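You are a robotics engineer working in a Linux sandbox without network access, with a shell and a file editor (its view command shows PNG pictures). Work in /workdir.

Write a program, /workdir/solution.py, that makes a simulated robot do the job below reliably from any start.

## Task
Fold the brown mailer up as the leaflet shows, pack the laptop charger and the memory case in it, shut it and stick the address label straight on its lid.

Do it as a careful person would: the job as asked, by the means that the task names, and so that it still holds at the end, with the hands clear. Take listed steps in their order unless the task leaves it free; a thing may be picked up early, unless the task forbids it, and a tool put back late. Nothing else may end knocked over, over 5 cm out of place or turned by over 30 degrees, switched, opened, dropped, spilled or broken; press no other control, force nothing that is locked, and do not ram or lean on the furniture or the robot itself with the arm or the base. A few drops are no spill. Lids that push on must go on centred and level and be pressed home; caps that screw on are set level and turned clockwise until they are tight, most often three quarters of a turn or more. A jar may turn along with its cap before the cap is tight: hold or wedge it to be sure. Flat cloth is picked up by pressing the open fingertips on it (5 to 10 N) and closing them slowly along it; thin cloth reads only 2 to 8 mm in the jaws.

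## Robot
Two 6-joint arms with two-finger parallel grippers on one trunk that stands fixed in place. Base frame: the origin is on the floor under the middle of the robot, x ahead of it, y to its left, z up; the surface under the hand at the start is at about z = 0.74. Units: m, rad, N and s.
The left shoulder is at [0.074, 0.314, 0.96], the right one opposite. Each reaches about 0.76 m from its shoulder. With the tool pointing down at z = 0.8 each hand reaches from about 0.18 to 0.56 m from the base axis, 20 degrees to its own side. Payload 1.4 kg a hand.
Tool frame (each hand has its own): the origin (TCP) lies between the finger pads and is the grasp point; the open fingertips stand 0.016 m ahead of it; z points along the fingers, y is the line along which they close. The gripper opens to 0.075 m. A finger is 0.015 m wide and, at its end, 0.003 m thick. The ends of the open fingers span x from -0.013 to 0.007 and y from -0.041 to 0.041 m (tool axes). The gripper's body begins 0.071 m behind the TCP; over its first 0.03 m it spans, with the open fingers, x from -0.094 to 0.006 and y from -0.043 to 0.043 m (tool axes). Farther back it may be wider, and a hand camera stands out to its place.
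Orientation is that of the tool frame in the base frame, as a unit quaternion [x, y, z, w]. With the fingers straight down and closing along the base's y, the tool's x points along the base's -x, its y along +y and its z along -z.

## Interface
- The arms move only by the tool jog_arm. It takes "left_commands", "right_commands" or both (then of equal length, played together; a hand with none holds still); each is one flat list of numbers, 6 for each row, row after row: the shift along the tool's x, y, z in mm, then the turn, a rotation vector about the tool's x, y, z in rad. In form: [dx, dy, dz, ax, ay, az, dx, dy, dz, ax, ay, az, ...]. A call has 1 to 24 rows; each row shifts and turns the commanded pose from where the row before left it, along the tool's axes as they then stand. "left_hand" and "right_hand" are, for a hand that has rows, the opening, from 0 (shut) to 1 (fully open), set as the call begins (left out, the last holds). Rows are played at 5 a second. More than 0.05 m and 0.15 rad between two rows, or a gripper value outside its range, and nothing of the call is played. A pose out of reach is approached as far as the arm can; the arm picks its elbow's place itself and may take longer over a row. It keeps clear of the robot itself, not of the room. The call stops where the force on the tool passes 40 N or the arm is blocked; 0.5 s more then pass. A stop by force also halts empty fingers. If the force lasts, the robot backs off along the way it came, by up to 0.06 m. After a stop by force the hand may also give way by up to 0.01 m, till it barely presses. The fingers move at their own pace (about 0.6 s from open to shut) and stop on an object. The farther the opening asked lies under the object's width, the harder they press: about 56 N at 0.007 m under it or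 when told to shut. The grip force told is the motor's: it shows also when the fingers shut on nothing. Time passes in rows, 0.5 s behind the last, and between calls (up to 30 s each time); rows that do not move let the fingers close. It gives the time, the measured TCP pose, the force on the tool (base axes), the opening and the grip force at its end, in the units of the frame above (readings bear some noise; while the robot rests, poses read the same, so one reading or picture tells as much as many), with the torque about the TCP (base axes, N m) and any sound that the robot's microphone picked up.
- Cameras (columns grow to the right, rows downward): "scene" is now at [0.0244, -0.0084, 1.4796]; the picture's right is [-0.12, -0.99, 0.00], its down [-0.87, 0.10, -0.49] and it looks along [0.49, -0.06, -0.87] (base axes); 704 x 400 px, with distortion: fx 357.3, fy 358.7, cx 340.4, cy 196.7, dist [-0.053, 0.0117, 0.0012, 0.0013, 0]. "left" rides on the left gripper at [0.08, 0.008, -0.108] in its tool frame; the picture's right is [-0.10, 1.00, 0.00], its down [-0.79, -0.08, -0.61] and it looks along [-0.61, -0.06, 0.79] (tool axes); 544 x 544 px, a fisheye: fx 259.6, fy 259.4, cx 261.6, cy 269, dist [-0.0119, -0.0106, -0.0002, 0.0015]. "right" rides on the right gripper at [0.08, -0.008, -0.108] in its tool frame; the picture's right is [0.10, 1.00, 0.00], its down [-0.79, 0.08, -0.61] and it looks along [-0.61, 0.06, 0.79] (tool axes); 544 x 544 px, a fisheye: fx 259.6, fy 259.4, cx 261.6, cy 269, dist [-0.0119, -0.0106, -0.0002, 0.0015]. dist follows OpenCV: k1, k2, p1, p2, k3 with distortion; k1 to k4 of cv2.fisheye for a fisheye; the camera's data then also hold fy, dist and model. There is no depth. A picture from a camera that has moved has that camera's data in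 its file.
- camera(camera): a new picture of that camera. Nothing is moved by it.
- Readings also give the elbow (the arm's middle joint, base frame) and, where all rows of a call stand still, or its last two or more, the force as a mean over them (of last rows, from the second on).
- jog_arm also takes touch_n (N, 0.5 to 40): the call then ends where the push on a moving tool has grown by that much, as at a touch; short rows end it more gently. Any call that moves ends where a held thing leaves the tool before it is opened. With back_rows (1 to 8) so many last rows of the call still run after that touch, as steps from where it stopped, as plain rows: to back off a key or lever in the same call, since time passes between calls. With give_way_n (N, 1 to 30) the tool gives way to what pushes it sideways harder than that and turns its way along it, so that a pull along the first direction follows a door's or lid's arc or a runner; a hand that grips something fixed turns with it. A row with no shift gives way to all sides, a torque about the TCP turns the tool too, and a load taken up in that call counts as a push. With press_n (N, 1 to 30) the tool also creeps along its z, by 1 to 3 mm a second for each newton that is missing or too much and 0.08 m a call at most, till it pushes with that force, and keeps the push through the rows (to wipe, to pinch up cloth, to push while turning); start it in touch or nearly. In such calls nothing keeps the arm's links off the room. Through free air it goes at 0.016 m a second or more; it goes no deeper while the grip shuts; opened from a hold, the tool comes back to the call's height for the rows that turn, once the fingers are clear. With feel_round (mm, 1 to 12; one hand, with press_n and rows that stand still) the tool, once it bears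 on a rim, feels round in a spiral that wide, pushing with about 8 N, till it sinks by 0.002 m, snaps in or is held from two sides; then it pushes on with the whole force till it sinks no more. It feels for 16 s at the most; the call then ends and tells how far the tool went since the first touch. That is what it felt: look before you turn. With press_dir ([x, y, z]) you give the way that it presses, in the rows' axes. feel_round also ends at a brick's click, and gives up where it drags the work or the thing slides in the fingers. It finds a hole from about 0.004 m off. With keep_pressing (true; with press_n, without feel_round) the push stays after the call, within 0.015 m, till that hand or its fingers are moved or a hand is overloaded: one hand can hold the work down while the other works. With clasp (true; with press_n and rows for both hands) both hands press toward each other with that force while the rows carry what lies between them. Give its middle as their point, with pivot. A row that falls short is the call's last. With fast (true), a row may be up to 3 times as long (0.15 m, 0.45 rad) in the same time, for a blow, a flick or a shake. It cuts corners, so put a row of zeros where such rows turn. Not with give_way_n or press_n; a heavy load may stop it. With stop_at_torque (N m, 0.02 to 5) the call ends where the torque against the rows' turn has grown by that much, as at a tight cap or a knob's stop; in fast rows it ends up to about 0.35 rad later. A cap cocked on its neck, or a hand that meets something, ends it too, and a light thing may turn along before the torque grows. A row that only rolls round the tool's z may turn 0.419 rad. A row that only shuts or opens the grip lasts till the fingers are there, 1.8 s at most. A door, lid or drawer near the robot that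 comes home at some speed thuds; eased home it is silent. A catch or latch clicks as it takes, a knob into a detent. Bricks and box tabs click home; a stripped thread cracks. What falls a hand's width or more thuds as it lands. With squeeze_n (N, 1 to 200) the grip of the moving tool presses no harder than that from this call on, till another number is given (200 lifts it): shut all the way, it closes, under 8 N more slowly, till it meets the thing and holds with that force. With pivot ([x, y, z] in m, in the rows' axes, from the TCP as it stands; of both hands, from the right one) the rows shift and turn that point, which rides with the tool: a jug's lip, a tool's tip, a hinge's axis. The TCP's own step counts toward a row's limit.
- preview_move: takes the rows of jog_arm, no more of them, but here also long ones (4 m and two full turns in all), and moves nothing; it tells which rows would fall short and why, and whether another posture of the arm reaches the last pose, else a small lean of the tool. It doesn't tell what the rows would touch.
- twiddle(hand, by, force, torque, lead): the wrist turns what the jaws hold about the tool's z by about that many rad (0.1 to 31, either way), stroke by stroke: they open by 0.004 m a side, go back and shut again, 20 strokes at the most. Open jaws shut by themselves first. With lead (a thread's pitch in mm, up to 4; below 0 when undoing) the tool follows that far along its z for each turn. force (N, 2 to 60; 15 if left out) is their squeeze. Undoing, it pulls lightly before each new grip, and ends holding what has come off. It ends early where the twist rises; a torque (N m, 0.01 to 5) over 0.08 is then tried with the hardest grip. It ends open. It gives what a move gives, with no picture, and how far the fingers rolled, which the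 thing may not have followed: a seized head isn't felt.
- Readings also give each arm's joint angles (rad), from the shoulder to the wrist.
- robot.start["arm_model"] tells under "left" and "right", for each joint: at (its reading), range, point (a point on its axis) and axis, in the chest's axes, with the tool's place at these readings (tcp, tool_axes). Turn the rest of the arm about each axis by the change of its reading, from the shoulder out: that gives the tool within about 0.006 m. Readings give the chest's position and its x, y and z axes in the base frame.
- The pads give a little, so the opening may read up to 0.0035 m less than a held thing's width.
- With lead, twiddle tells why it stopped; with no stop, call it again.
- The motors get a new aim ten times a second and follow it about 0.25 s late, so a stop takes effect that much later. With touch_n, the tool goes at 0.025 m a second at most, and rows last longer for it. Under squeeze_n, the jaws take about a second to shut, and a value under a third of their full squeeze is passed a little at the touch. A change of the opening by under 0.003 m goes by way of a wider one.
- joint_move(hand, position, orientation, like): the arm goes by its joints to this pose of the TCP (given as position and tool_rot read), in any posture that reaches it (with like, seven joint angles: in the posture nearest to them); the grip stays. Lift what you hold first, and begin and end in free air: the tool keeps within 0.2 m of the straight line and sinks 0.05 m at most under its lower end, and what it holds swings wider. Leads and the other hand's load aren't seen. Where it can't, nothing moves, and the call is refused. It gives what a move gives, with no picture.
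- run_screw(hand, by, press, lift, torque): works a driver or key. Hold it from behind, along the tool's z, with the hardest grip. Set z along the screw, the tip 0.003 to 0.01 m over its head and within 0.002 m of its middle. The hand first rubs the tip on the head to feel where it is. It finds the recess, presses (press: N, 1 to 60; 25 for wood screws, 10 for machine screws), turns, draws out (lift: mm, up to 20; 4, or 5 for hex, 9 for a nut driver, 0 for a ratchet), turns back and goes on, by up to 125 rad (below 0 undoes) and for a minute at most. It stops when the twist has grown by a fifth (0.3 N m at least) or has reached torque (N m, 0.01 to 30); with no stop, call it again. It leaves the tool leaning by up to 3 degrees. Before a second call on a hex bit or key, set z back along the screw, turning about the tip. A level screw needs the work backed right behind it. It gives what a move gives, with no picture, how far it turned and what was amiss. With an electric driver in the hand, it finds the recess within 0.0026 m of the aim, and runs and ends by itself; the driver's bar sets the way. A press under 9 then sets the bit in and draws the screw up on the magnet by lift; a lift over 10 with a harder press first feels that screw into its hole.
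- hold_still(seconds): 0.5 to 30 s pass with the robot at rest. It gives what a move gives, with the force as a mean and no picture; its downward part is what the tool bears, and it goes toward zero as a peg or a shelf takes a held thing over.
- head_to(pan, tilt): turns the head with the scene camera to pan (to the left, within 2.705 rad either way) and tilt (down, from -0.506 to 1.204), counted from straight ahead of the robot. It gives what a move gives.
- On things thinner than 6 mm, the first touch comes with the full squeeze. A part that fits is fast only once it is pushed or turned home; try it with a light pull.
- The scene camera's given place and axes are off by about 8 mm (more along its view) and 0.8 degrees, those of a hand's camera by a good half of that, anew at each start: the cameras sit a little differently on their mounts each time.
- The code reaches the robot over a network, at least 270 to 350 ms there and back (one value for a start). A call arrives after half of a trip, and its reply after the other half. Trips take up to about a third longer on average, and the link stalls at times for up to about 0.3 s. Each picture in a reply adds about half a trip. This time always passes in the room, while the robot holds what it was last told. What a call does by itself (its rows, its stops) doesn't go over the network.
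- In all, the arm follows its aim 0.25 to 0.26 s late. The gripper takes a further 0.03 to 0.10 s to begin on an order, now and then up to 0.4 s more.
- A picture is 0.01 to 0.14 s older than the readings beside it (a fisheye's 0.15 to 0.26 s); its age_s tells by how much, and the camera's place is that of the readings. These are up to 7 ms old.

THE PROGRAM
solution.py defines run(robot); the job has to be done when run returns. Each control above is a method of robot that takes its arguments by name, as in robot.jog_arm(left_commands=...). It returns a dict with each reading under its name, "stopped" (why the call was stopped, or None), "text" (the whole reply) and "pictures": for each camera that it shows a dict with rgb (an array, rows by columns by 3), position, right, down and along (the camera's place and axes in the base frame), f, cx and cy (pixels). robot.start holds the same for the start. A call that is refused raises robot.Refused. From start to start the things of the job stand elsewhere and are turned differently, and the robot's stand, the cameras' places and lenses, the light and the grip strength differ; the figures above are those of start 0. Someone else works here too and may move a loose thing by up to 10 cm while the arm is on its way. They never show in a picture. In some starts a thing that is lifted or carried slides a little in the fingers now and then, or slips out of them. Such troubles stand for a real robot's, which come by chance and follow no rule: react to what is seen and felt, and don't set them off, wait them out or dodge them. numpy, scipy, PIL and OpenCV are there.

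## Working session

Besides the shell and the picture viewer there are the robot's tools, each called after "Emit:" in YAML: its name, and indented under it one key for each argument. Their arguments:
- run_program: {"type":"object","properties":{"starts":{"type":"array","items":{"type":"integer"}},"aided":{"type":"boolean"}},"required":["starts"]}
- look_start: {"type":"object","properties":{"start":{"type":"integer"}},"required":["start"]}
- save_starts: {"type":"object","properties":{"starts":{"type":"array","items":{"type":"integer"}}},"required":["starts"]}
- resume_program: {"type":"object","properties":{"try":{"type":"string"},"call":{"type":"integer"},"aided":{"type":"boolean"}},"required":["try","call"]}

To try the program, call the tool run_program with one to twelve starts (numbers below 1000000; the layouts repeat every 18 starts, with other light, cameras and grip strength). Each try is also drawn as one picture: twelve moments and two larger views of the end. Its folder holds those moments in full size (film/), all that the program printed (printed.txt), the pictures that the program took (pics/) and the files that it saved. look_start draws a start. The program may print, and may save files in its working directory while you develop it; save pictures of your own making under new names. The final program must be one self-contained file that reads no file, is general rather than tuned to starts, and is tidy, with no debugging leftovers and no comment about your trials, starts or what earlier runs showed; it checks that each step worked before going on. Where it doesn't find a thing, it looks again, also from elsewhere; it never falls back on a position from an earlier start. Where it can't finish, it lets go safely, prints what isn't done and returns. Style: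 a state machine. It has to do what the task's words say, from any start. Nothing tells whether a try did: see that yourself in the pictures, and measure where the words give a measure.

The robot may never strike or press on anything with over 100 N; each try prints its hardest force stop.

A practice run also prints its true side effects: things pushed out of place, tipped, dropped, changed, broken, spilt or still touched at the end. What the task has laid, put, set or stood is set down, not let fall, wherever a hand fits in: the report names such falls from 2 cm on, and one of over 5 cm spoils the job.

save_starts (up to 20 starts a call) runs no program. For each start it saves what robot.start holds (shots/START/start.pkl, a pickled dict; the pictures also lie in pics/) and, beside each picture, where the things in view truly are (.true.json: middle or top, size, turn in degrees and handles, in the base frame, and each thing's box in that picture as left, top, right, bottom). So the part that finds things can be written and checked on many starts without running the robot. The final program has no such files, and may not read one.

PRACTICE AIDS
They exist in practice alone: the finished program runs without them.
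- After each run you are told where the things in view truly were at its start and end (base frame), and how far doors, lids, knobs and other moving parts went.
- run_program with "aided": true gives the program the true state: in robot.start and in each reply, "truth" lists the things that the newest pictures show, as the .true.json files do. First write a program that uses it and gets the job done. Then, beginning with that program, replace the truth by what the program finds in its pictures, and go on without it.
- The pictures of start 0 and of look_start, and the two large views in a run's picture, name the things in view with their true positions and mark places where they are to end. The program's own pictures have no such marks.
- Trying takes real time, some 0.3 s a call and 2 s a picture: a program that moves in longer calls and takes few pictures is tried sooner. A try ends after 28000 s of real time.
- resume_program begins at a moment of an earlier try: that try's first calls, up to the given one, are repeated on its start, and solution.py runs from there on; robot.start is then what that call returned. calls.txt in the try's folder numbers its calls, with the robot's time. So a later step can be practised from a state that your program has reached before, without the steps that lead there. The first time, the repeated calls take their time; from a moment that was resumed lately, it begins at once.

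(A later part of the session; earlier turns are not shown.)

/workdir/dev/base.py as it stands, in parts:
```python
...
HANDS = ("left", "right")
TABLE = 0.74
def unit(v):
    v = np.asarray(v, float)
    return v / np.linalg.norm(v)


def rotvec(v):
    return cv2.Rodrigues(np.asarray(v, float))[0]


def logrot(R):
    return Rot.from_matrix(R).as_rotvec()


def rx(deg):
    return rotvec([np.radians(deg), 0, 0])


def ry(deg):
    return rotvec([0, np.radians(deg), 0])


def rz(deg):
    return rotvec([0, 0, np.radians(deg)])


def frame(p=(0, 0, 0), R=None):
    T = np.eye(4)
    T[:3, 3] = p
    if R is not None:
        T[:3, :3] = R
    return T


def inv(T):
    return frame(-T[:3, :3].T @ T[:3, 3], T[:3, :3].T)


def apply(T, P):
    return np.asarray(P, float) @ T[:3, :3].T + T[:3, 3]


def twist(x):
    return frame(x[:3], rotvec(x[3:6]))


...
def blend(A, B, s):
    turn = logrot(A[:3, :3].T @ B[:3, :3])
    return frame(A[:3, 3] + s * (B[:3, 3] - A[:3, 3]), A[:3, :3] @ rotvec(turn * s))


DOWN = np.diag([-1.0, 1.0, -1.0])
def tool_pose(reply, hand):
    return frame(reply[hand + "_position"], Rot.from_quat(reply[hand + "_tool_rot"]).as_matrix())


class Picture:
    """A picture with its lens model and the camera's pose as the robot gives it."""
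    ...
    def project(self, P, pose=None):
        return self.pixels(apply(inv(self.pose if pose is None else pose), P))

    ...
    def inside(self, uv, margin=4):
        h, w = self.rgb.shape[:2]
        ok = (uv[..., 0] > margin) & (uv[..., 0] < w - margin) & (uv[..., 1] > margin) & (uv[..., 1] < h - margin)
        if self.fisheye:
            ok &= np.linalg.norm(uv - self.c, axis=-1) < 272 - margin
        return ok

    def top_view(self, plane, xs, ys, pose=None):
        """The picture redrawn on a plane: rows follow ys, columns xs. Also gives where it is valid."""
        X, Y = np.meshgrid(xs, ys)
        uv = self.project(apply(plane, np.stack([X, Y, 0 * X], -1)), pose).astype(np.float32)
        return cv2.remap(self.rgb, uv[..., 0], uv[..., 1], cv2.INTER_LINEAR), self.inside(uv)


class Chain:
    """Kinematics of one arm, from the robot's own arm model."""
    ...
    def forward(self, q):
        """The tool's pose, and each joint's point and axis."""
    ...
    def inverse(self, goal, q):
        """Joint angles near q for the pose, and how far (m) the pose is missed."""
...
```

View /workdir/tmp/a.png

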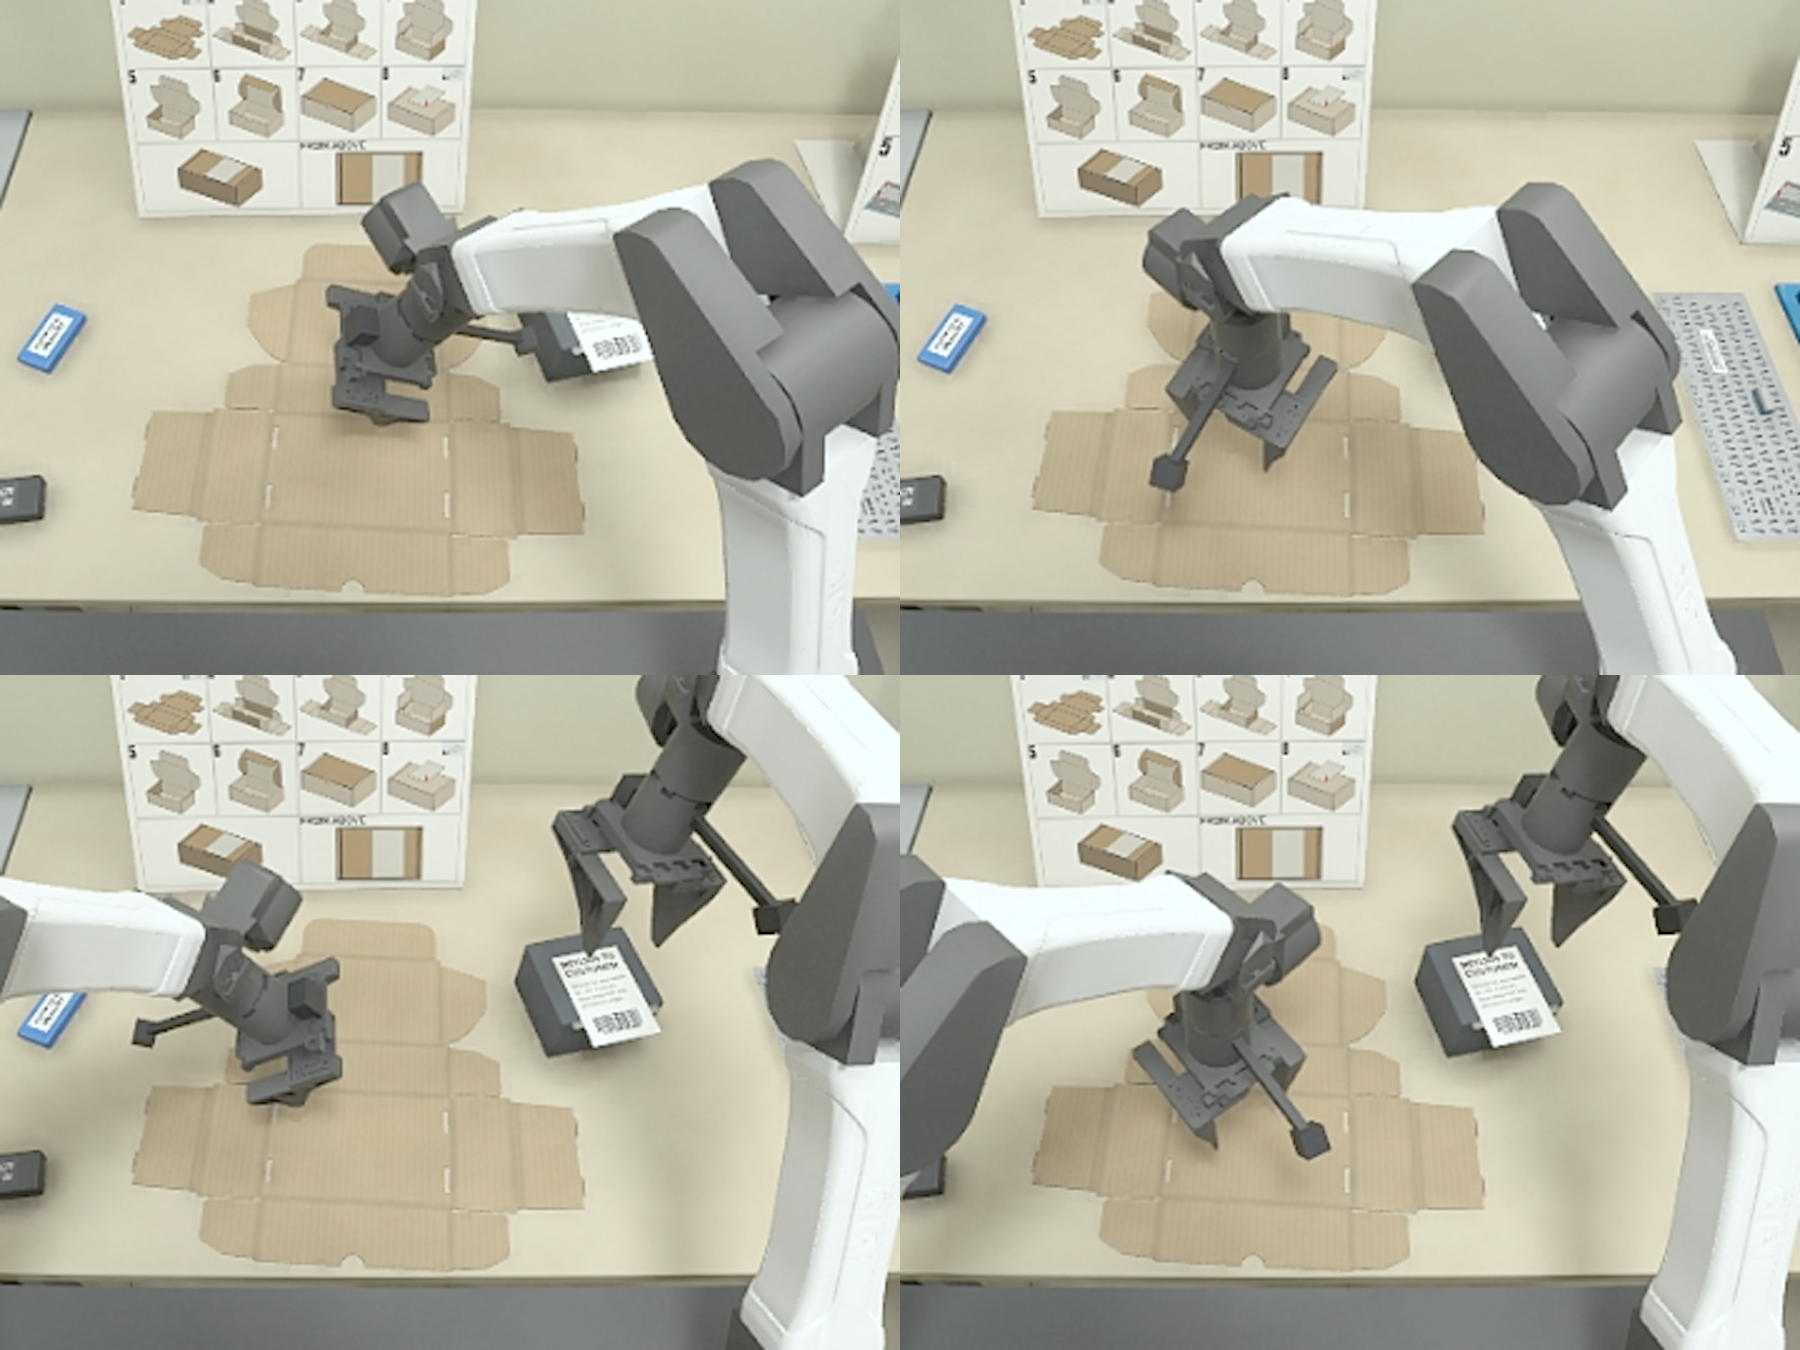

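```bash
cd /workdir; cat > dev/blank.py <<'E'


# ---------------------------------------------------------------- the mailer
# Box frame: origin on the table under the middle of the base, x to the right, y to the lid.
CARD = 0.0028
RIM = [(0, 302), (66, 302), (78, 297), (83, 285), (83, 245), (87.3, 244), (87.3, 237), (142, 221), (142, 178),
       (132, 162), (120, 146), (108, 134), (97, 128), (90, 126), (95, 123), (128, 121), (153, 107), (153, 66),
       (161, 63), (161, 59), (230, 56.6), (230, -56.6), (161, -59), (161, -63), (153, -66), (153, -107),
       (128, -121), (95, -124.5), (11, -124.5), (8, -116), (0, -113.5)]
OUTLINE = np.array(RIM + [(-x, y) for x, y in RIM[-2:0:-1]]) / 1000
CREASES = [((-90, 61.5), (90, 61.5)), ((-90, -61.5), (90, -61.5)), ((-85, 124.3), (85, 124.3)),
           ((-80, 244), (80, 244))]
SLOTS = []
for _s in (-1, 1):
    CREASES += [((_s * 95, 68), (_s * 95, 120)), ((_s * 95, -68), (_s * 95, -120)),
                ((_s * 87.3, 132), (_s * 87.3, 232)), ((_s * 164.7, -55), (_s * 164.7, 55))]
    SLOTS += [((_s * 91.7, 22), (_s * 91.7, 43)), ((_s * 91.7, -43), (_s * 91.7, -22))]
EDGE, CREASE, SLOT = range(3)


def dots(a, b, step):
    """Points along a line in the plane, and the line's left-hand normal."""
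    a, b = np.asarray(a, float), np.asarray(b, float)
    n = int(np.linalg.norm(b - a) / step)
    t = (np.arange(n)[:, None] + 0.5) / max(n, 1)
    d = unit(b - a)
    return a + t * (b - a), np.tile([-d[1], d[0]], (n, 1))


def blank_marks():
    """Points, normals and kinds of all that marks the flat blank."""
    lines = [(a, b, EDGE) for a, b in zip(OUTLINE, np.roll(OUTLINE, -1, 0))]
    lines += [(np.array(a) / 1000, np.array(b) / 1000, kind)
              for group, kind in ((CREASES, CREASE), (SLOTS, SLOT)) for a, b in group]
    P, N, K = [], [], []
    for a, b, kind in lines:
        p, n = dots(a, b, 0.006)
        P += list(p)
        N += list(n)
        K += [kind] * len(p)
    return np.c_[P, np.full(len(P), CARD)], np.c_[N, np.zeros(len(N))], np.array(K)


def sample(image, uv):
    uv = uv.astype(np.float32)
    return cv2.remap(image, uv[..., 0], uv[..., 1], cv2.INTER_LINEAR)


def channels(rgb):
    """Brownness and brightness (both logarithmic), and where the picture is too dark to be card or table."""
    smooth = cv2.GaussianBlur(rgb.astype(np.float32), (0, 0), 0.8) + 4
    logs = np.log(smooth)
    dark = (smooth[..., 0] < 0.45 * np.percentile(smooth[..., 0], 85)).astype(np.uint8)
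    dark = cv2.dilate(cv2.morphologyEx(dark, cv2.MORPH_OPEN, np.ones((5, 5))), np.ones((7, 7)))
    return logs[..., 0] - 0.5 * (logs[..., 1] + logs[..., 2]), logs.mean(2), dark.astype(np.float32)


def peak(score):
    """Place (between samples) and height of each row's maximum; nothing where it lies at the row's end."""
    j = score.argmax(1)
    inner = (j > 0) & (j < score.shape[1] - 1)
    j = np.clip(j, 1, score.shape[1] - 2)
    a, b, c = (score[np.arange(len(j)), j + k] for k in (-1, 0, 1))
    return j + np.clip(0.5 * (a - c) / np.minimum(a - 2 * b + c, -1e-9), -1, 1), b * inner


def robust_fit(residual, n, prior, floor, rounds=6):
    """Gauss-Newton with Cauchy weights. Gives the parameters, their information matrix and the residuals."""
    x = np.zeros(n)
    for _ in range(rounds):
        r = residual(x)
        J = np.array([(residual(x + 1e-5 * e) - r) / 1e-5 for e in np.eye(n)]).T
        sigma = max(floor, 1.3 * np.median(np.abs(r)))
        w = 1 / (sigma ** 2 + r ** 2)
        H = J.T @ (J * w[:, None])
        x = x - np.linalg.solve(H + np.diag(prior), J.T @ (w * r) + prior * x)
    return x, H, residual(x)


def fit_blank(picture, camera, reaches=(0.03, 0.025, 0.018, 0.012, 0.008, 0.005, 0.004, 0.003)):
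    """Refines the camera's pose in the box frame on the flat blank. Gives it, its information and the share seen."""
    P0, N, K = blank_marks()
    brown, bright, dark = channels(picture.rgb)
    for reach in reaches:
        P = P0.copy()
        P[(K == EDGE) & (((camera[:3, 3] - P) * N).sum(1) > 0), 2] = 0.0005
        s = np.arange(-reach - 0.003, reach + 0.0031, 0.0005)
        uv = picture.project(P[:, None] + s[:, None] * N[:, None], camera)
        clear = picture.inside(uv, 6) & (sample(dark, uv) < 0.01)
        c, b = sample(brown, uv), sample(bright, uv)
        scores = [c[:, 3:-9] - c[:, 9:-3], (b[:, :-12] + b[:, 12:]) / 2 - b[:, 6:-6],
                  (c[:, :-12] + c[:, 12:]) / 2 - c[:, 6:-6]]
        score = np.choose(K[:, None], scores) * (clear[:, :-12] & clear[:, 12:])
        at, height = peak(cv2.GaussianBlur(score, (5, 1), 1))
        shown = clear[:, len(s) // 2]
        use = (height > 0.02) & shown & ((K == EDGE) | (reach < 0.01))
        if use.sum() < 30:
            return camera, np.zeros((6, 6)), 0.0
        A, n = P[use], N[use]
        seen = picture.project(A + (s[6] + 0.0005 * at[use, None]) * n, camera)
        t = picture.project(A + 1e-3 * np.cross(n, [0, 0, 1]), camera) - picture.project(A, camera)
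        across = np.c_[-t[:, 1], t[:, 0]] / np.linalg.norm(t, axis=1)[:, None]
        x, H, r = robust_fit(lambda x: ((picture.project(A, camera @ twist(x)) - seen) * across).sum(1),
                             6, np.array([3e4] * 3 + [3e2] * 3), 0.5, 4)
        camera = camera @ twist(x)
    return camera, H, float((np.abs(r) < 1.0).sum() / max(shown.sum(), 150))


def find_blank(picture):
    """The blank's pose on the table, from a picture that shows it whole, and how well it matched."""
    step = 0.004
    xs, ys = np.arange(0.0, 0.8, step), np.arange(-0.5, 0.5, step)
    view, valid = picture.top_view(frame([0, 0, TABLE]), xs, ys)
    brown, _, dark = channels(view)
    valid = valid & (dark == 0)
    brown = cv2.GaussianBlur(brown, (0, 0), 1.0)
    grad = [np.clip(cv2.Sobel(brown, cv2.CV_32F, *d) * valid, -0.25, 0.25).astype(np.float32)
            for d in ((1, 0), (0, 1))]
    best = (-np.inf, None)
    for yaw in range(-180, 180, 3):
        shape = np.zeros((181, 181), np.uint8)
        cv2.fillPoly(shape, [np.round((OUTLINE @ rz(yaw)[:2, :2].T / step + 90) * 16).astype(np.int32)], 255, shift=4)
        shape = cv2.GaussianBlur(shape.astype(np.float32) / 255, (0, 0), 1.0)
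        score = sum(cv2.filter2D(g, -1, cv2.Sobel(shape, cv2.CV_32F, *d), borderType=cv2.BORDER_CONSTANT)
                    for g, d in zip(grad, ((1, 0), (0, 1))))
        row, col = np.unravel_index(score.argmax(), score.shape)
        if score[row, col] > best[0]:
            best = (score[row, col], frame([xs[col], ys[row], TABLE], rz(yaw)))
    return best[1], best[0]
E
cat > tmp/t3.py <<'E'
import sys,pickle,json,time
exec(open('dev/base.py').read()+open('dev/blank.py').read())
for i in range(18):
    s=pickle.load(open(f'shots/{i}/start.pkl','rb'));p=Picture(s['pictures']['scene'])
    m=[x for x in json.load(open(f'shots/{i}/pics/000_scene.true.json'))['things'] if x['name']=='brown mailer'][0]
    t=time.time();B,sc=find_blank(p)
    T,H,q=fit_blank(p,inv(B)@p.pose,(0.012,0.008,0.005,0.004))
    print(i,np.round((B[:2,3]-m['centre'][:2])*1000),round(np.degrees(np.arctan2(B[1,0],B[0,0]))-m['yaw']),round(sc),round(q,2),round(time.time()-t,2))
E
python3 tmp/t3.py
```

```text
0 [-17.  -9.] 0 405 0.73 1.0
1 [-16.   2.] -1 472 0.59 0.89
2 [-10.   6.] 0 347 0.43 0.88
3 [8. 6.] 2 323 0.57 0.95
4 [ 6. 15.] 1 557 0.51 0.98
5 [19. -8.] 0 383 0.69 0.91
6 [22.  9.] -1 534 0.82 0.93
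7 [  2. -12.] -1 425 0.46 0.89
8 [-2. 17.] 0 420 0.41 0.88
9 [11. -4.] -1 600 0.7 0.89
10 [4. 2.] -1 414 0.48 0.92
11 [-2. 18.] 1 472 0.65 0.89
12 [19.  5.] -1 473 0.54 0.89
13 [-7. -6.] -1 378 0.53 0.9
14 [12.  2.] 1 464 0.83 0.91
15 [10. 15.] -1 487 0.52 0.91
16 [10. 19.] 0 650 0.72 0.95
17 [-4.  8.] 0 451 0.85 0.92
```

```bash
cd /workdir; cat > dev/arm.py <<'E'


# ---------------------------------------------------------------- the arms
class Arm:
    """One arm: the pose last commanded, and a model of how the true pose differs from the one read."""

    def __init__(self, start, hand):
        self.hand = hand
        self.side = 1 if hand == "left" else -1
        self.chain = Chain(start, hand)
        self.errors = np.zeros(16)      # six joint offsets, four compliances, the camera's seat
        self.seat = None
        self.read(start)
        self.command = self.reading
        self.aimed = self.q

    def read(self, reply):
        self.reading = tool_pose(reply, self.hand)
        angles = np.array(reply[self.hand + "_joint angles"])[self.chain.used]
        self.q = self.chain.inverse(self.reading, angles)[0]
        self.force = np.array(reply[self.hand + "_ft_force"])
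        self.width = reply[self.hand + "_gripper_width"]

    def loads(self, q):
        """Torque of the arm's own weight about each joint."""
        T, points, axes = self.chain.forward(q)
        masses = [(1, 1.5, (points[1] + points[2]) / 2), (2, 1.0, (points[2] + points[3]) / 2),
                  (3, 0.5, points[4]), (5, 1.0, apply(T, [-0.044, 0, -0.11]))]
        torque = np.zeros(6)
        for last, mass, at in masses:
            arm = at - points[:last + 1]
            torque[:last + 1] += 9.81 * mass * (axes[:last + 1, 1] * arm[:, 0] - axes[:last + 1, 0] * arm[:, 1])
        return torque

    def bend(self, q, errors=None):
        errors = self.errors if errors is None else errors
        return errors[:6] + np.r_[0, errors[6:10], 0] * self.loads(q)

    def true_pose(self, q=None, errors=None):
        q = self.q if q is None else q
        return self.chain.forward(q + self.bend(q, errors))[0]

    def camera_pose(self, q=None, errors=None):
        errors = self.errors if errors is None else errors
        return self.true_pose(q, errors) @ self.seat @ twist(errors[10:])

    def solve(self, goal, q):
        """Motor angles that truly put the tool at the goal, and how far it is missed."""
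        true, miss = self.chain.inverse(goal, q + self.bend(q))
        q = true - self.bend(q)
        q = true - self.bend(q)
        low, high = self.chain.range.T
        return q, miss + 0.2 * max(0, (low + 0.02 - q).max(), (q - high + 0.02).max())

    @property
    def goal(self):
        """The true pose that the present command stands for."""
        return self.true_pose(self.aimed)
E
cat > dev/rig.py <<'E'


class Rig:
    """The robot, moved by true poses of its tools."""

    def __init__(self, robot):
        self.robot = robot
        self.arms = {h: Arm(robot.start, h) for h in HANDS}
        for h, arm in self.arms.items():
            arm.seat = inv(arm.reading) @ Picture(robot.start["pictures"][h]).pose
        self.reply = robot.start

    def note(self, reply):
        self.reply = reply
        for arm in self.arms.values():
            arm.read(reply)
        return reply

    def wait(self, seconds=0.5):
        return self.note(self.robot.hold_still(seconds=seconds))

    def picture(self, camera):
        return Picture(self.robot.camera(camera=camera)["pictures"][camera])

    def move(self, paths, speed=0.2, grip=None, rest=0, **options):
        """Leads each hand through its true poses, the hands in step. Gives the reason if it was stopped."""
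        paths = {h: [self.arms[h].goal] + list(p) for h, p in paths.items()}
        legs = max(len(p) for p in paths.values()) - 1
        paths = {h: p + p[-1:] * (legs + 1 - len(p)) for h, p in paths.items()}
        angles = {h: [self.arms[h].aimed] for h in paths}
        step, turn = min(speed / 5, 0.042), min(0.06 + speed * 0.6, 0.13)
        for k in range(legs):
            gaps = [inv(p[k]) @ p[k + 1] for p in paths.values()]
            n = max(max(np.linalg.norm(g[:3, 3]) / step, np.linalg.norm(logrot(g[:3, :3])) / turn) for g in gaps)
            n = max(1, int(np.ceil(n - 1e-3)))
            for h, p in paths.items():
                for i in range(1, n + 1):
                    q, miss = self.arms[h].solve(blend(p[k], p[k + 1], i / n), angles[h][-1])
                    if miss > 0.003:
                        raise Trouble(f"the {h} hand cannot reach {np.round(p[k + 1][:3, 3], 3)}")
                    angles[h].append(q)
        for q in angles.values():
            q += q[-1:] * rest
        total = len(next(iter(angles.values()))) - 1
        size = int(np.ceil(total / np.ceil(total / 24)))
        for first in range(0, total, size):
            stopped = self.play({h: q[first + 1:first + size + 1] for h, q in angles.items()}, grip or {}, options)
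            if stopped:
                return stopped
        return None

    def play(self, angles, grip, options):
        """One call of jog_arm, which also keeps track of where the commands now lie."""
        call, poses = dict(options), {}
        for h, qs in angles.items():
            arm = self.arms[h]
            poses[h] = [arm.command] + [arm.chain.forward(q)[0] for q in qs]
            steps = [inv(a) @ b for a, b in zip(poses[h], poses[h][1:])]
            call[h + "_commands"] = [float(v) for d in steps for v in np.r_[d[:3, 3] * 1000, logrot(d[:3, :3])]]
            if h in grip:
                call[h + "_hand"] = float(np.clip(grip[h] / 0.075, 0, 1))
        reply = self.note(self.robot.jog_arm(**call))
        stopped = reply["stopped"]
        for h, qs in angles.items():
            arm = self.arms[h]
            short = f"{h} hand out of reach" in reply["text"]
            if stopped or short or "press_n" in options:
                arm.command, arm.aimed = arm.reading, arm.q
                stopped = stopped or ("out of reach" if short else None)
            else:
                arm.command, arm.aimed = poses[h][-1], qs[-1]
        return stopped


class Trouble(Exception):
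    """A step did not work."""
E
cat > dev/dbg.py <<'E'


import pickle, time
np.set_printoptions(precision=1, suppress=True, linewidth=200)
LOG = []
def extras(r):
    return [l[:260] for l in r['text'].split('\n') if not l.startswith(('left_','right_','chest','head','t:')) and 'joints allow' not in l]
def show(rig, h, tag=''):
    a = rig.arms[h]
    print(f"{tag} {h[0]} t={rig.reply['t']} true", a.true_pose()[:3,3]*1000, 'err', (a.reading[:3,3]-a.command[:3,3])*1000, 'F', a.force, 'w', round(a.width*1000,1), *extras(rig.reply))
def shot(rig, c, tag=''):
    p = rig.robot.camera(camera=c)
    LOG.append(dict(cam=c, tag=tag, pic=p['pictures'][c], r={k:v for k,v in rig.reply.items() if k!='pictures'}, truth=p.get('truth'), q={h:a.q for h,a in rig.arms.items()}))
    return Picture(p['pictures'][c])
def dump(rig):
    pickle.dump(dict(start=rig.robot.start, log=LOG), open('log.pkl','wb'))
E
cat > dev/exp2.py <<'E'
def run(robot):
    rig = Rig(robot)
    try: go(rig)
    finally: dump(rig)
def go(rig):
    robot = rig.robot
    park = {h: frame([0.3, a.side*0.42, 0.98], DOWN) for h, a in rig.arms.items()}
    rig.move({h: [park[h]] for h in HANDS})
    rig.note(robot.head_to(pan=0, tilt=1.0))
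    shot(rig, 'scene')
    for h, a in rig.arms.items():
        s = a.side
        rig.move({h: [frame([0.33, s*0.12, 0.9], DOWN)]})
        for p, yaw, pitch, roll in [((0.36,0.05,0.87),0,0,0), ((0.36,0.0,0.80),0,0,0), ((0.30,0.1,0.80),-60,0,0), ((0.40,0.05,0.82),-90,-20,0),
                              ((0.42,0.0,0.82),-120,0,0), ((0.40,-0.07,0.82),-60,-15,0), ((0.36,-0.03,0.82),0,-20,0), ((0.32,0.0,0.82),45,0,0),
                              ((0.40,0.08,0.83),0,0,35), ((0.33,0.12,0.82),-30,20,0), ((0.33,0.12,0.82),-30,0,-25), ((0.36,0.05,0.87),0,0,0)]:
            T = frame([p[0], s*p[1], p[2]], rz(s*yaw) @ ry(pitch) @ rx(-s*roll) @ DOWN)
            try: rig.move({h: [T]}, rest=1)
            except Trouble as e: print(e); continue
            show(rig, h)
            shot(rig, h)
        rig.move({h: [park[h]]})
    h = 'right'
    # the gripper's shape
    rig.move({h: [frame([0.33,-0.03,1.0], ry(-30)@rx(30)@DOWN)]}, grip={h:0.075})
    for R, w in [(rx(80)@DOWN, 0.075), (rx(80)@rz(-90)@DOWN, 0.075), (rx(80)@rz(-90)@DOWN, 0), (rx(80)@DOWN, 0)]:
        try: rig.move({h: [frame([0.27,0.03,1.12], ry(-26)@R)]}, grip={h:w}, rest=4)
        except Trouble as e: print(e); continue
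        show(rig, h); shot(rig, 'scene', 'shape')
    rig.move({h: [frame([0.33,-0.03,1.0], ry(-30)@rx(30)@DOWN), frame([0.33,-0.03,0.80], DOWN)]}, grip={h:0})
    for z in (0.775,0.77,0.765,0.76,0.755,0.75,0.745,0.74,0.74,0.73,0.72,0.72,0.73,0.74,0.75,0.76,0.77,0.80):
        rig.move({h: [frame([0.33,-0.03,z], DOWN)]}, rest=2); show(rig, h, f'z{z}')
        if z in (0.76,0.745,0.72): shot(rig, h, 'press')
E
cat > build.sh <<'E'
cd /workdir/dev; cat base.py blank.py arm.py rig.py dbg.py "$@" > ../solution.py; python3 -m py_compile ../solution.py
E
sh build.sh exp2.py
```

```text
(no output)
```

Emit:
run_program:
  starts: [16]

```text
start 16: the program ran to its end; ended at 124 s after 84 calls; force stops 0; side effects: none; picture: runs/005_start16/film.png
truly, at the start (base frame, m): brown mailer middle [0.334, -0.023, 0.741], turned -93.0 degrees; laptop charger middle [0.292, 0.352, 0.751], turned -82.0 degrees; brown mailer inside top [0.338, -0.023, 0.743], turned -93.0 degrees; memory case middle [0.493, 0.331, 0.748], turned -21.0 degrees; address label middle [0.476, -0.287, 0.815], turned -76.0 degrees; new keyboard middle [0.41, -0.565, 0.751], turned 0.0 degrees; retaining cap middle [0.431, -0.696, 0.767], turned -90.0 degrees; brown mailer left inner wall middle [0.345, 0.176, 0.741], turned to 0.0 degrees (shut 90.0, open 0.0); brown mailer left front ear middle [0.249, 0.104, 0.741], turned to -0.0 degrees (shut 90.0, open 0.0); brown mailer left wall top middle [0.343, 0.142, 0.741], turned to 0.0 degrees (shut 90.0, open 0.0); brown mailer left outer wall middle [0.341, 0.107, 0.741], turned to 0.0 degrees (shut 90.0, open 0.0); label feeder middle [0.501, -0.281, 0.777], turned -76.0 degrees; steel bracket middle [0.475, -0.707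, 0.765], turned -90.0 degrees; retaining cap middle [0.519, -0.696, 0.767], turned -90.0 degrees; brown mailer right inner wall middle [0.323, -0.222, 0.741], turned to 0.0 degrees (shut 90.0, open 0.0); brown mailer left back ear middle [0.432, 0.094, 0.741], turned to 0.0 degrees (shut 90.0, open 0.0)
truly, at the end (base frame, m): brown mailer middle [0.334, -0.023, 0.741], turned -93.0 degrees; laptop charger middle [0.292, 0.352, 0.751], turned -82.0 degrees; brown mailer inside top [0.338, -0.023, 0.743], turned -93.0 degrees; memory case middle [0.493, 0.331, 0.748], turned -21.0 degrees; address label middle [0.476, -0.287, 0.815], turned -76.0 degrees; brown mailer front wall middle [0.241, -0.018, 0.742], turned to 0.0 degrees (shut 90.0, open 0.0); brown mailer back wall middle [0.427, -0.028, 0.742], turned to 0.0 degrees (shut 90.0, open 0.0); brown mailer right outer wall middle [0.327, -0.153, 0.742], turned to 0.0 degrees (shut 90.0, open 0.0); brown mailer left outer wall middle [0.341, 0.107, 0.742], turned to 0.0 degrees (shut 90.0, open 0.0); brown mailer right front ear middle [0.236, -0.14, 0.742], turned to 0.0 degrees (shut 90.0, open 0.0); brown mailer right back ear middle [0.419, -0.15, 0.742], turned to 0.0 degrees (shut 90.0, open 0.0); brown mailer right wall top middle [0.325, -0.187, 0.742], turned to -0.0 degrees (shut 90.0, open 0.0); brown mailer left front ear middle [0.249, 0.105, 0.742], turned to 0.0 degrees (shut 90.0, open 0.0); brown mailer left back ear middle [0.432, 0.094, 0.742], turned to 0.0 degrees (shut 90.0, open 0.0); brown mailer left wall top middle [0.343, 0.142, 0.742], turned to -0.0 degrees (shut 90.0, open 0.0); brown mailer lid middle [0.518, -0.033, 0.742], turned to -0.0 degrees (shut 90.0, open 0.0)
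truly, parts that move: brown mailer left inner wall turns from 90 (shut) to 0 (open) degrees: 0 at the start, 0 to 0 on the way, 0 at the end; brown mailer left front ear turns from 90 (shut) to 0 (open) degrees: -0 at the start, -0 to -0 on the way, 0 at the end; brown mailer left wall top turns from 90 (shut) to 0 (open) degrees: 0 at the start, 0 to 0 on the way, -0 at the end; brown mailer left outer wall turns from 90 (shut) to 0 (open) degrees: 0 at the start, 0 to 0 on the way, 0 at the end; brown mailer right inner wall turns from 90 (shut) to 0 (open) degrees: 0 at the start, 0 to 0 on the way, 0 at the end; brown mailer left back ear turns from 90 (shut) to 0 (open) degrees: 0 at the start, 0 to 0 on the way, 0 at the end; brown mailer right wall top turns from 90 (shut) to 0 (open) degrees: 0 at the start, 0 to 0 on the way, -0 at the end; brown mailer right outer wall turns from 90 (shut) to 0 (open) degrees: 0 at the start, 0 to 0 on the way, 0 at the end
r [-1.1  1.6 -0.6] F [-0.9 -1.4 -0.2] w 75.1
 r t=57.9 true [420.    0.9 820.5] err [0.  0.9 0.5] F [-3.4 -3.4 -0.9] w 75.1
 r t=61.3 true [399.7  68.3 815.8] err [-0.3 -1.7 -4.2] F [-2.2 -2.8 -0.8] w 75.1
 r t=64.7 true [360.2  30.2 819.4] err [ 0.2  0.2 -0.6] F [ 0.3  1.  -0.4] w 75.1
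 r t=67.8 true [319.3   0.7 818.4] err [-0.7  0.7 -1.6] F [ 0.7  1.  -0.2] w 75.1
 r t=70.9 true [399.1 -80.4 829.9] err [-0.9 -0.4 -0.1] F [-0.9 -0.3  0.4] w 75.1
 r t=74.1 true [ 331.2 -119.7  819.9] err [ 1.2  0.3 -0.1] F [-1.6 -0.8  0.5] w 75.1
 r t=76.6 true [ 330.6 -121.2  817.7] err [ 0.6 -1.2 -2.3] F [-1.7 -2.4  0.3] w 75.1
 r t=79.4 true [356.9 -51.5 868. ] err [-3.1 -1.5 -2. ] F [-1.5 -1.3  0.7] w 75.1
 r t=88.6 true [ 270.4   29.2 1120. ] err [ 0.4 -0.8  0. ] F [-0.9  0.2 -1.1] w 75.1
the right hand cannot reach [0.3 0.  1.1]
the right hand cannot reach [0.3 0.  1.1]
 r t=91.6 true [ 269.9   29.2 1120. ] err [-0.1 -0.8  0. ] F [-0.5 -0.3 -0.6] w 0.0
z0.775 r t=97.1 true [331.8 -28.3 774.5] err [ 1.8  1.7 -0.5] F [-0.3  0.2  1.4] w 0.0
z0.77 r t=98.5 true [331.8 -27.8 770.6] err [1.8 2.2 0.6] F [-0.5 -0.3  0.7] w 0.0
z0.765 r t=100.0 true [331.2 -28.3 766.5] err [1.2 1.7 1.5] F [ 0.2  1.  -0.1] w 0.0
z0.76 r t=101.4 true [331.2 -28.6 761.3] err [1.2 1.4 1.3] F [0.2 0.  1.6] w 0.0
z0.755 r t=103.4 true [331.  -28.4 761.1] err [1.  1.6 6.1] F [-0.9  0.5  3. ] w 0.0
z0.75 r t=104.8 true [331.  -28.3 760.9] err [ 1.   1.7 10.9] F [-0.6 -0.3  6.1] w 0.0
z0.745 r t=106.3 true [330.6 -28.3 760.8] err [ 0.6  1.7 15.8] F [-0.1 -1.3  7.6] w 0.0
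z0.74 r t=108.2 true [330.6 -28.3 760.5] err [ 0.6  1.7 20.5] F [-2.6 -2.5 10.3] w 0.0
z0.74 r t=109.7 true [330.6 -28.2 760.5] err [ 0.6  1.8 20.5] F [-1.6 -2.2 10.1] w 0.0
z0.73 r t=111.1 true [330.2 -27.5 760.1] err [ 0.2  2.5 30.1] F [-2.6 -2.9 14.3] w 0.0
z0.72 r t=112.6 true [330.2 -27.4 759.6] err [ 0.2  2.6 39.6] F [-3.  -4.5 19.7] w 0.0
z0.72 r t=114.5 true [330.2 -27.3 759.6] err [ 0.2  2.7 39.6] F [-2.3 -4.7 19.5] w 0.0
z0.73 r t=116.4 true [330.3 -27.4 760.1] err [ 0.3  2.6 30.1] F [-1.8 -3.1 14.2] w 0.0
z0.74 r t=117.9 true [330.6 -27.8 760.5] err [ 0.6  2.2 20.5] F [-1.2 -0.8 12.4] w 0.0
z0.75 r t=119.3 true [330.4 -27.8 760.8] err [ 0.4  2.2 10.8] F [1.9 0.  6.4] w 0.0
z0.76 r t=120.7 true [330.4 -27.9 761.3] err [0.4 2.1 1.3] F [1.1 0.6 2.7] w 0.0
z0.77 r t=122.7 true [329.4 -29.9 765.7] err [-0.6  0.1 -4.3] F [ 1.5  0.9 -1.4] w 0.0
z0.8 r t=124.1 true [329.7 -30.2 797. ] err [-0.3 -0.2 -3. ] F [ 1.9  1.3 -0.8] w 0.0
```

```bash
cd /workdir; cat runs/005*/printed.txt | cut -c1-250
```

```text
 l t=8.1 true [358.5  50.7 873.1] err [-1.5  0.7  3.1] F [-2.   0.8  0.1] w 75.1
 l t=10.2 true [361.7   2.2 803.2] err [1.7 2.2 3.2] F [-0.6  1.2  0.2] w 75.1
 l t=13.5 true [301.3  99.3 796.5] err [ 1.3 -0.7 -3.5] F [ 1.5 -0.8 -1.3] w 75.1
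 l t=16.1 true [399.2  49.6 818.6] err [-0.8 -0.4 -1.4] F [-0.7 -0.3  0.1] w 75.1
 l t=18.6 true [420.    0.8 822.2] err [0.  0.8 2.2] F [0.8 0.3 0.6] w 75.1
 l t=22.0 true [398.7 -69.1 817.9] err [-1.3  0.9 -2.1] F [ 1.7 -0.8  0.3] w 75.1
 l t=25.3 true [360.1 -29.8 816.7] err [ 0.1  0.2 -3.3] F [ 0.8 -1.1  0.1] w 75.1
 l t=28.3 true [318.7  -0.6 819.6] err [-1.3 -0.6 -0.4] F [0.  0.6 0.2] w 75.1
 l t=31.4 true [399.1  81.3 828.7] err [-0.9  1.3 -1.3] F [ 1.  -0.1  0.8] w 75.1
 l t=34.5 true [330.4 119.1 822.3] err [ 0.4 -0.9  2.3] F [-1.9 -0.1 -0.6] w 75.1
 l t=37.0 true [330.  120.3 819.3] err [ 0.   0.3 -0.7] F [ 0.3 -0.3  0. ] w 75.1
 l t=39.8 true [359.9  47.9 871.3] err [-0.1 -2.1  1.3] F [-3.9  3.3 -1. ] w 75.1
 r t=47.2 true [358.7 -50.2 869.9] err [-1.3 -0.2 -0.1] F [-2.  -2.5 -0.4] w 75.1
 r t=49.4 true [358.8   3.5 801.7] err [-1.2  3.5  1.7] F [-1.6 -1.7 -0.1] w 75.1
 r t=52.8 true [301.3 -99.6 799.2] err [ 1.3  0.4 -0.8] F [ 1.7  0.5 -0.3] w 75.1
 r t=55.4 true [398.9 -48.4 819.4] err [-1.1  1.6 -0.6] F [-0.9 -1.4 -0.2] w 75.1
 r t=57.9 true [420.    0.9 820.5] err [0.  0.9 0.5] F [-3.4 -3.4 -0.9] w 75.1
 r t=61.3 true [399.7  68.3 815.8] err [-0.3 -1.7 -4.2] F [-2.2 -2.8 -0.8] w 75.1
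 r t=64.7 true [360.2  30.2 819.4] err [ 0.2  0.2 -0.6] F [ 0.3  1.  -0.4] w 75.1
 r t=67.8 true [319.3   0.7 818.4] err [-0.7  0.7 -1.6] F [ 0.7  1.  -0.2] w 75.1
 r t=70.9 true [399.1 -80.4 829.9] err [-0.9 -0.4 -0.1] F [-0.9 -0.3  0.4] w 75.1
 r t=74.1 true [ 331.2 -119.7  819.9] err [ 1.2  0.3 -0.1] F [-1.6 -0.8  0.5] w 75.1
 r t=76.6 true [ 330.6 -121.2  817.7] err [ 0.6 -1.2 -2.3] F [-1.7 -2.4  0.3] w 75.1
 r t=79.4 true [356.9 -51.5 868. ] err [-3.1 -1.5 -2. ] F [-1.5 -1.3  0.7] w 75.1
 r t=88.6 true [ 270.4   29.2 1120. ] err [ 0.4 -0.8  0. ] F [-0.9  0.2 -1.1] w 75.1
the right hand cannot reach [0.3 0.  1.1]
the right hand cannot reach [0.3 0.  1.1]
 r t=91.6 true [ 269.9   29.2 1120. ] err [-0.1 -0.8  0. ] F [-0.5 -0.3 -0.6] w 0.0
z0.775 r t=97.1 true [331.8 -28.3 774.5] err [ 1.8  1.7 -0.5] F [-0.3  0.2  1.4] w 0.0
z0.77 r t=98.5 true [331.8 -27.8 770.6] err [1.8 2.2 0.6] F [-0.5 -0.3  0.7] w 0.0
z0.765 r t=100.0 true [331.2 -28.3 766.5] err [1.2 1.7 1.5] F [ 0.2  1.  -0.1] w 0.0
z0.76 r t=101.4 true [331.2 -28.6 761.3] err [1.2 1.4 1.3] F [0.2 0.  1.6] w 0.0
z0.755 r t=103.4 true [331.  -28.4 761.1] err [1.  1.6 6.1] F [-0.9  0.5  3. ] w 0.0
z0.75 r t=104.8 true [331.  -28.3 760.9] err [ 1.   1.7 10.9] F [-0.6 -0.3  6.1] w 0.0
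z0.745 r t=106.3 true [330.6 -28.3 760.8] err [ 0.6  1.7 15.8] F [-0.1 -1.3  7.6] w 0.0
z0.74 r t=108.2 true [330.6 -28.3 760.5] err [ 0.6  1.7 20.5] F [-2.6 -2.5 10.3] w 0.0
z0.74 r t=109.7 true [330.6 -28.2 760.5] err [ 0.6  1.8 20.5] F [-1.6 -2.2 10.1] w 0.0
z0.73 r t=111.1 true [330.2 -27.5 760.1] err [ 0.2  2.5 30.1] F [-2.6 -2.9 14.3] w 0.0
z0.72 r t=112.6 true [330.2 -27.4 759.6] err [ 0.2  2.6 39.6] F [-3.  -4.5 19.7] w 0.0
z0.72 r t=114.5 true [330.2 -27.3 759.6] err [ 0.2  2.7 39.6] F [-2.3 -4.7 19.5] w 0.0
z0.73 r t=116.4 true [330.3 -27.4 760.1] err [ 0.3  2.6 30.1] F [-1.8 -3.1 14.2] w 0.0
z0.74 r t=117.9 true [330.6 -27.8 760.5] err [ 0.6  2.2 20.5] F [-1.2 -0.8 12.4] w 0.0
z0.75 r t=119.3 true [330.4 -27.8 760.8] err [ 0.4  2.2 10.8] F [1.9 0.  6.4] w 0.0
z0.76 r t=120.7 true [330.4 -27.9 761.3] err [0.4 2.1 1.3] F [1.1 0.6 2.7] w 0.0
z0.77 r t=122.7 true [329.4 -29.9 765.7] err [-0.6  0.1 -4.3] F [ 1.5  0.9 -1.4] w 0.0
z0.8 r t=124.1 true [329.7 -30.2 797. ] err [-0.3 -0.2 -3. ] F [ 1.9  1.3 -0.8] w 0.0
```

```bash
cd /workdir; cat > tmp/t4.py <<'E'
import sys,pickle,json,time
exec(''.join(open(f'dev/{f}.py').read() for f in('base','blank','arm')))
from scipy.optimize import least_squares
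np.set_printoptions(precision=2,suppress=True,linewidth=200)
D=pickle.load(open('runs/005_start16/log.pkl','rb'));S=D['start']
B=frame([0.334,-0.023,0.74],rz(-93))
arms={h:Arm(S,h) for h in HANDS}
for h,a in arms.items(): a.seat=inv(a.reading)@Picture(S['pictures'][h]).pose
obs=[];press=[]
for l in D['log']:
    if l['cam']=='scene': continue
    p=Picture(l['pic']);a=arms[l['cam']]
    T,H,q=fit_blank(p,inv(B)@p.pose)
    sd=np.sqrt(np.diag(np.linalg.inv(H+1e-3*np.eye(6))))
    print(l['cam'],l['tag'],round(q,2),sd[:3]*1000,np.degrees(sd[3:]), (inv(a.chain.forward(l['q'][a.hand])[0])@p.pose)[:3,3]*1000)
    if q>0.5: (press if l['tag'] else obs).append((a,l['q'][a.hand],T,H))
pickle.dump([(a.hand,q,T,H) for a,q,T,H in obs],open('tmp/obs5.pkl','wb'))
def res(x,o):
    a,q,T,H=o;e=x[3:19] if a.hand=='left' else x[19:]
    Bx=B@frame([x[0],x[1],0],rotvec([0,0,x[2]]))
    d=inv(T)@inv(Bx)@a.camera_pose(q,e);return np.r_[d[:3,3],logrot(d[:3,:3])]
for name,cs in(('nosag',1e-6),('sag',0.005)):
    sig=np.r_[.02,.02,.05,np.tile(np.r_[[.02]*3,[.06]*3,[cs]*4,[.004]*3,[.008]*3],2)]
    W=[np.linalg.cholesky(np.linalg.inv(np.linalg.inv(o[3])*4+np.diag([.0004]*3+[.002]*3)**2)).T for o in obs]
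    r=least_squares(lambda x:np.r_[np.concatenate([w@res(x,o) for w,o in zip(W,obs)]),x/sig],np.zeros(35),x_scale=sig)
    x=r.x;print(name,r.cost,x[:2]*1000,np.degrees(x[2]))
    for e in(x[3:19],x[19:]): print(' off',np.degrees(e[:6]),'sag',e[6:10]*1000,'seat',e[10:13]*1000,np.degrees(e[13:]))
for o in obs+press:
    a,q,T,H=o;e=x[3:19] if a.hand=='left' else x[19:]
    Bx=B@frame([x[0],x[1],0],rotvec([0,0,x[2]]))
    M=Bx@T@inv(a.seat@twist(e[10:]));P=a.true_pose(q,e)
    print(a.hand,(apply(M,[0,0,.016])-apply(P,[0,0,.016]))*1000,np.degrees(logrot(M[:3,:3]@P[:3,:3].T)),apply(M,[0,0,.016])[2].round(4))
E
python3 tmp/t4.py
```

```text
left  0.77 [0.28 0.24 0.12] [0.04 0.05 0.03] [  79.93    8.45 -106.65]
left  0.68 [0.19 0.17 0.09] [0.04 0.04 0.03] [  80.14    8.57 -106.56]
left  0.67 [0.21 0.26 0.12] [0.06 0.05 0.03] [  80.5     8.32 -106.93]
left  0.69 [0.14 0.17 0.1 ] [0.04 0.03 0.03] [  81.15    7.57 -107.  ]
left  0.75 [0.15 0.19 0.09] [0.04 0.03 0.03] [  80.27    7.16 -106.45]
left  0.77 [0.2  0.22 0.14] [0.06 0.04 0.03] [  80.79    8.32 -106.85]
left  0.65 [0.28 0.18 0.11] [0.04 0.05 0.03] [  80.26    8.91 -107.01]
left  0.76 [0.22 0.25 0.11] [0.05 0.04 0.03] [  79.38    8.33 -106.63]
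left  0.34 [0.47 0.26 0.2 ] [0.06 0.1  0.05] [  79.84    8.66 -107.27]
left  0.68 [0.25 0.33 0.16] [0.07 0.05 0.03] [  79.95    8.41 -106.17]
left  0.71 [0.2  0.24 0.12] [0.05 0.05 0.02] [  80.38    7.97 -106.38]
left  0.77 [0.27 0.23 0.11] [0.04 0.04 0.03] [  79.9     8.68 -106.81]
right  0.77 [0.28 0.2  0.1 ] [0.04 0.04 0.03] [  79.2    -7.8  -107.51]
right  0.76 [0.22 0.18 0.09] [0.05 0.04 0.02] [  79.13   -7.53 -107.46]
right  0.67 [0.18 0.21 0.12] [0.06 0.04 0.03] [  79.38   -8.2  -107.08]
right  0.83 [0.13 0.18 0.1 ] [0.04 0.03 0.03] [  79.83   -8.29 -107.47]
right  0.78 [0.2  0.2  0.11] [0.05 0.04 0.03] [  79.88   -8.39 -107.65]
right  0.82 [0.15 0.22 0.15] [0.07 0.04 0.02] [  79.14   -7.83 -107.24]
right  0.82 [0.22 0.17 0.1 ] [0.04 0.04 0.03] [  79.52   -7.58 -107.27]
right  0.83 [0.18 0.18 0.07] [0.04 0.04 0.02] [  79.12   -7.31 -107.49]
right  0.81 [0.23 0.15 0.11] [0.03 0.05 0.03] [  79.32   -8.08 -107.34]
right  0.74 [0.28 0.33 0.13] [0.08 0.06 0.03] [  79.47   -7.99 -107.66]
right  0.67 [0.19 0.24 0.11] [0.05 0.04 0.02] [  79.71   -7.57 -107.78]
right  0.77 [0.28 0.2  0.1 ] [0.04 0.04 0.03] [  79.31   -7.7  -107.5 ]
right press 0.73 [0.16 0.14 0.07] [0.04 0.03 0.02] [  79.52   -7.47 -107.47]
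right press 0.72 [0.15 0.15 0.07] [0.04 0.03 0.02] [  79.43   -7.47 -107.22]
right press 0.73 [0.16 0.14 0.06] [0.04 0.03 0.02] [  79.16   -7.77 -107.47]
right press 0.72 [0.16 0.15 0.06] [0.04 0.03 0.02] [  79.06   -7.87 -107.47]
right press 0.72 [0.16 0.14 0.06] [0.04 0.03 0.02] [  79.53   -7.54 -107.4 ]
nosag 174.81071051588825 [ 7.63 11.04] -1.1174523997795647
 off [ 0.4   0.26 -0.09 -3.49 -0.86  1.95] sag [ 0.  0.  0. -0.] seat [-0.49  0.38 -5.55] [-0.38  0.09  0.04]
 off [-1.01 -0.17  0.81 -2.16  1.18 -4.01] sag [ 0.  0.  0. -0.] seat [ 0.32  0.1  -1.  ] [-0.21 -0.15 -0.22]
sag 124.39635980932452 [ 7.55 10.39] -1.0680041666270468
 off [ 0.42 -1.04  0.18 -3.4  -0.89  2.01] sag [ 1.52 -0.57 10.55  0.75] seat [-0.69 -1.1  -3.88] [-0.34  0.14  0.08]
 off [-0.94 -1.67  1.13 -2.22  1.19 -4.  ] sag [ 2.08 -0.6   7.13 -6.08] seat [ 0.34 -0.5  -0.15] [-0.14 -0.16 -0.23]
left [ 0.18 -0.46  0.8 ] [ 0.   -0.02  0.11] 0.8579
left [0.55 0.45 0.35] [0.   0.04 0.08] 0.7869
left [ 0.2   1.25 -0.23] [0.37 0.04 0.21] 0.7796
left [-0.4  -0.91  0.62] [-0.01 -0.2  -0.22] 0.8075
left [-0.12  0.64 -0.21] [0.08 0.04 0.14] 0.8052
left [ 0.34  0.14 -0.66] [ 0.12 -0.14 -0.18] 0.803
left [ 0.03  0.46 -0.9 ] [ 0.06  0.01 -0.17] 0.8035
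left [-0.7   0.29 -0.37] [ 0.22 -0.05 -0.1 ] 0.8055
left [ 0.9  -0.42  0.31] [-0.24 -0.3   0.35] 0.8007
left [-0.2  -0.2  -0.68] [-0.03  0.06  0.14] 0.8
left [-0.82 -1.64  0.77] [-0.06 -0.11 -0.11] 0.8559
right [0.11 0.8  1.21] [-0.04  0.   -0.1 ] 0.8529
right [ 0.5  -0.78  0.2 ] [-0.07  0.01 -0.06] 0.783
right [-0.01 -1.19 -1.07] [-0.52  0.01 -0.11] 0.7816
right [-0.46  0.58  0.32] [-0.14 -0.08  0.19] 0.8049
right [-0.14  0.1  -0.04] [-0.07 -0.05 -0.1 ] 0.8032
right [ 0.83  0.06 -0.91] [-0.13 -0.13  0.17] 0.7975
right [ 0.11 -0.46 -1.5 ] [-0.11 -0.12  0.08] 0.8031
right [-0.83 -0.21 -0.82] [-0.26 -0.03  0.11] 0.8004
right [0.02 0.45 2.33] [ 0.14 -0.24  0.16] 0.8153
right [ 1.24 -0.13  0.16] [ 0.21 -0.25 -0.52] 0.8002
right [-0.28  0.22 -0.61] [ 0.09  0.13 -0.24] 0.8033
right [-0.71  1.63  0.87] [-0.13 -0.08  0.05] 0.8506
right [-0.23 -1.06 -0.18] [-0.18 -0.08  0.03] 0.7433
right [ 0.46 -1.44  0.28] [-0.15 -0.13  0.01] 0.7432
right [ 1.01 -2.41  1.5 ] [ 0.01 -0.06 -0.13] 0.7431
right [ 1.04 -2.5   1.46] [ 0.03 -0.06 -0.14] 0.743
right [ 0.77 -1.89 -0.1 ] [ 0.01 -0.02 -0.13] 0.7432
```

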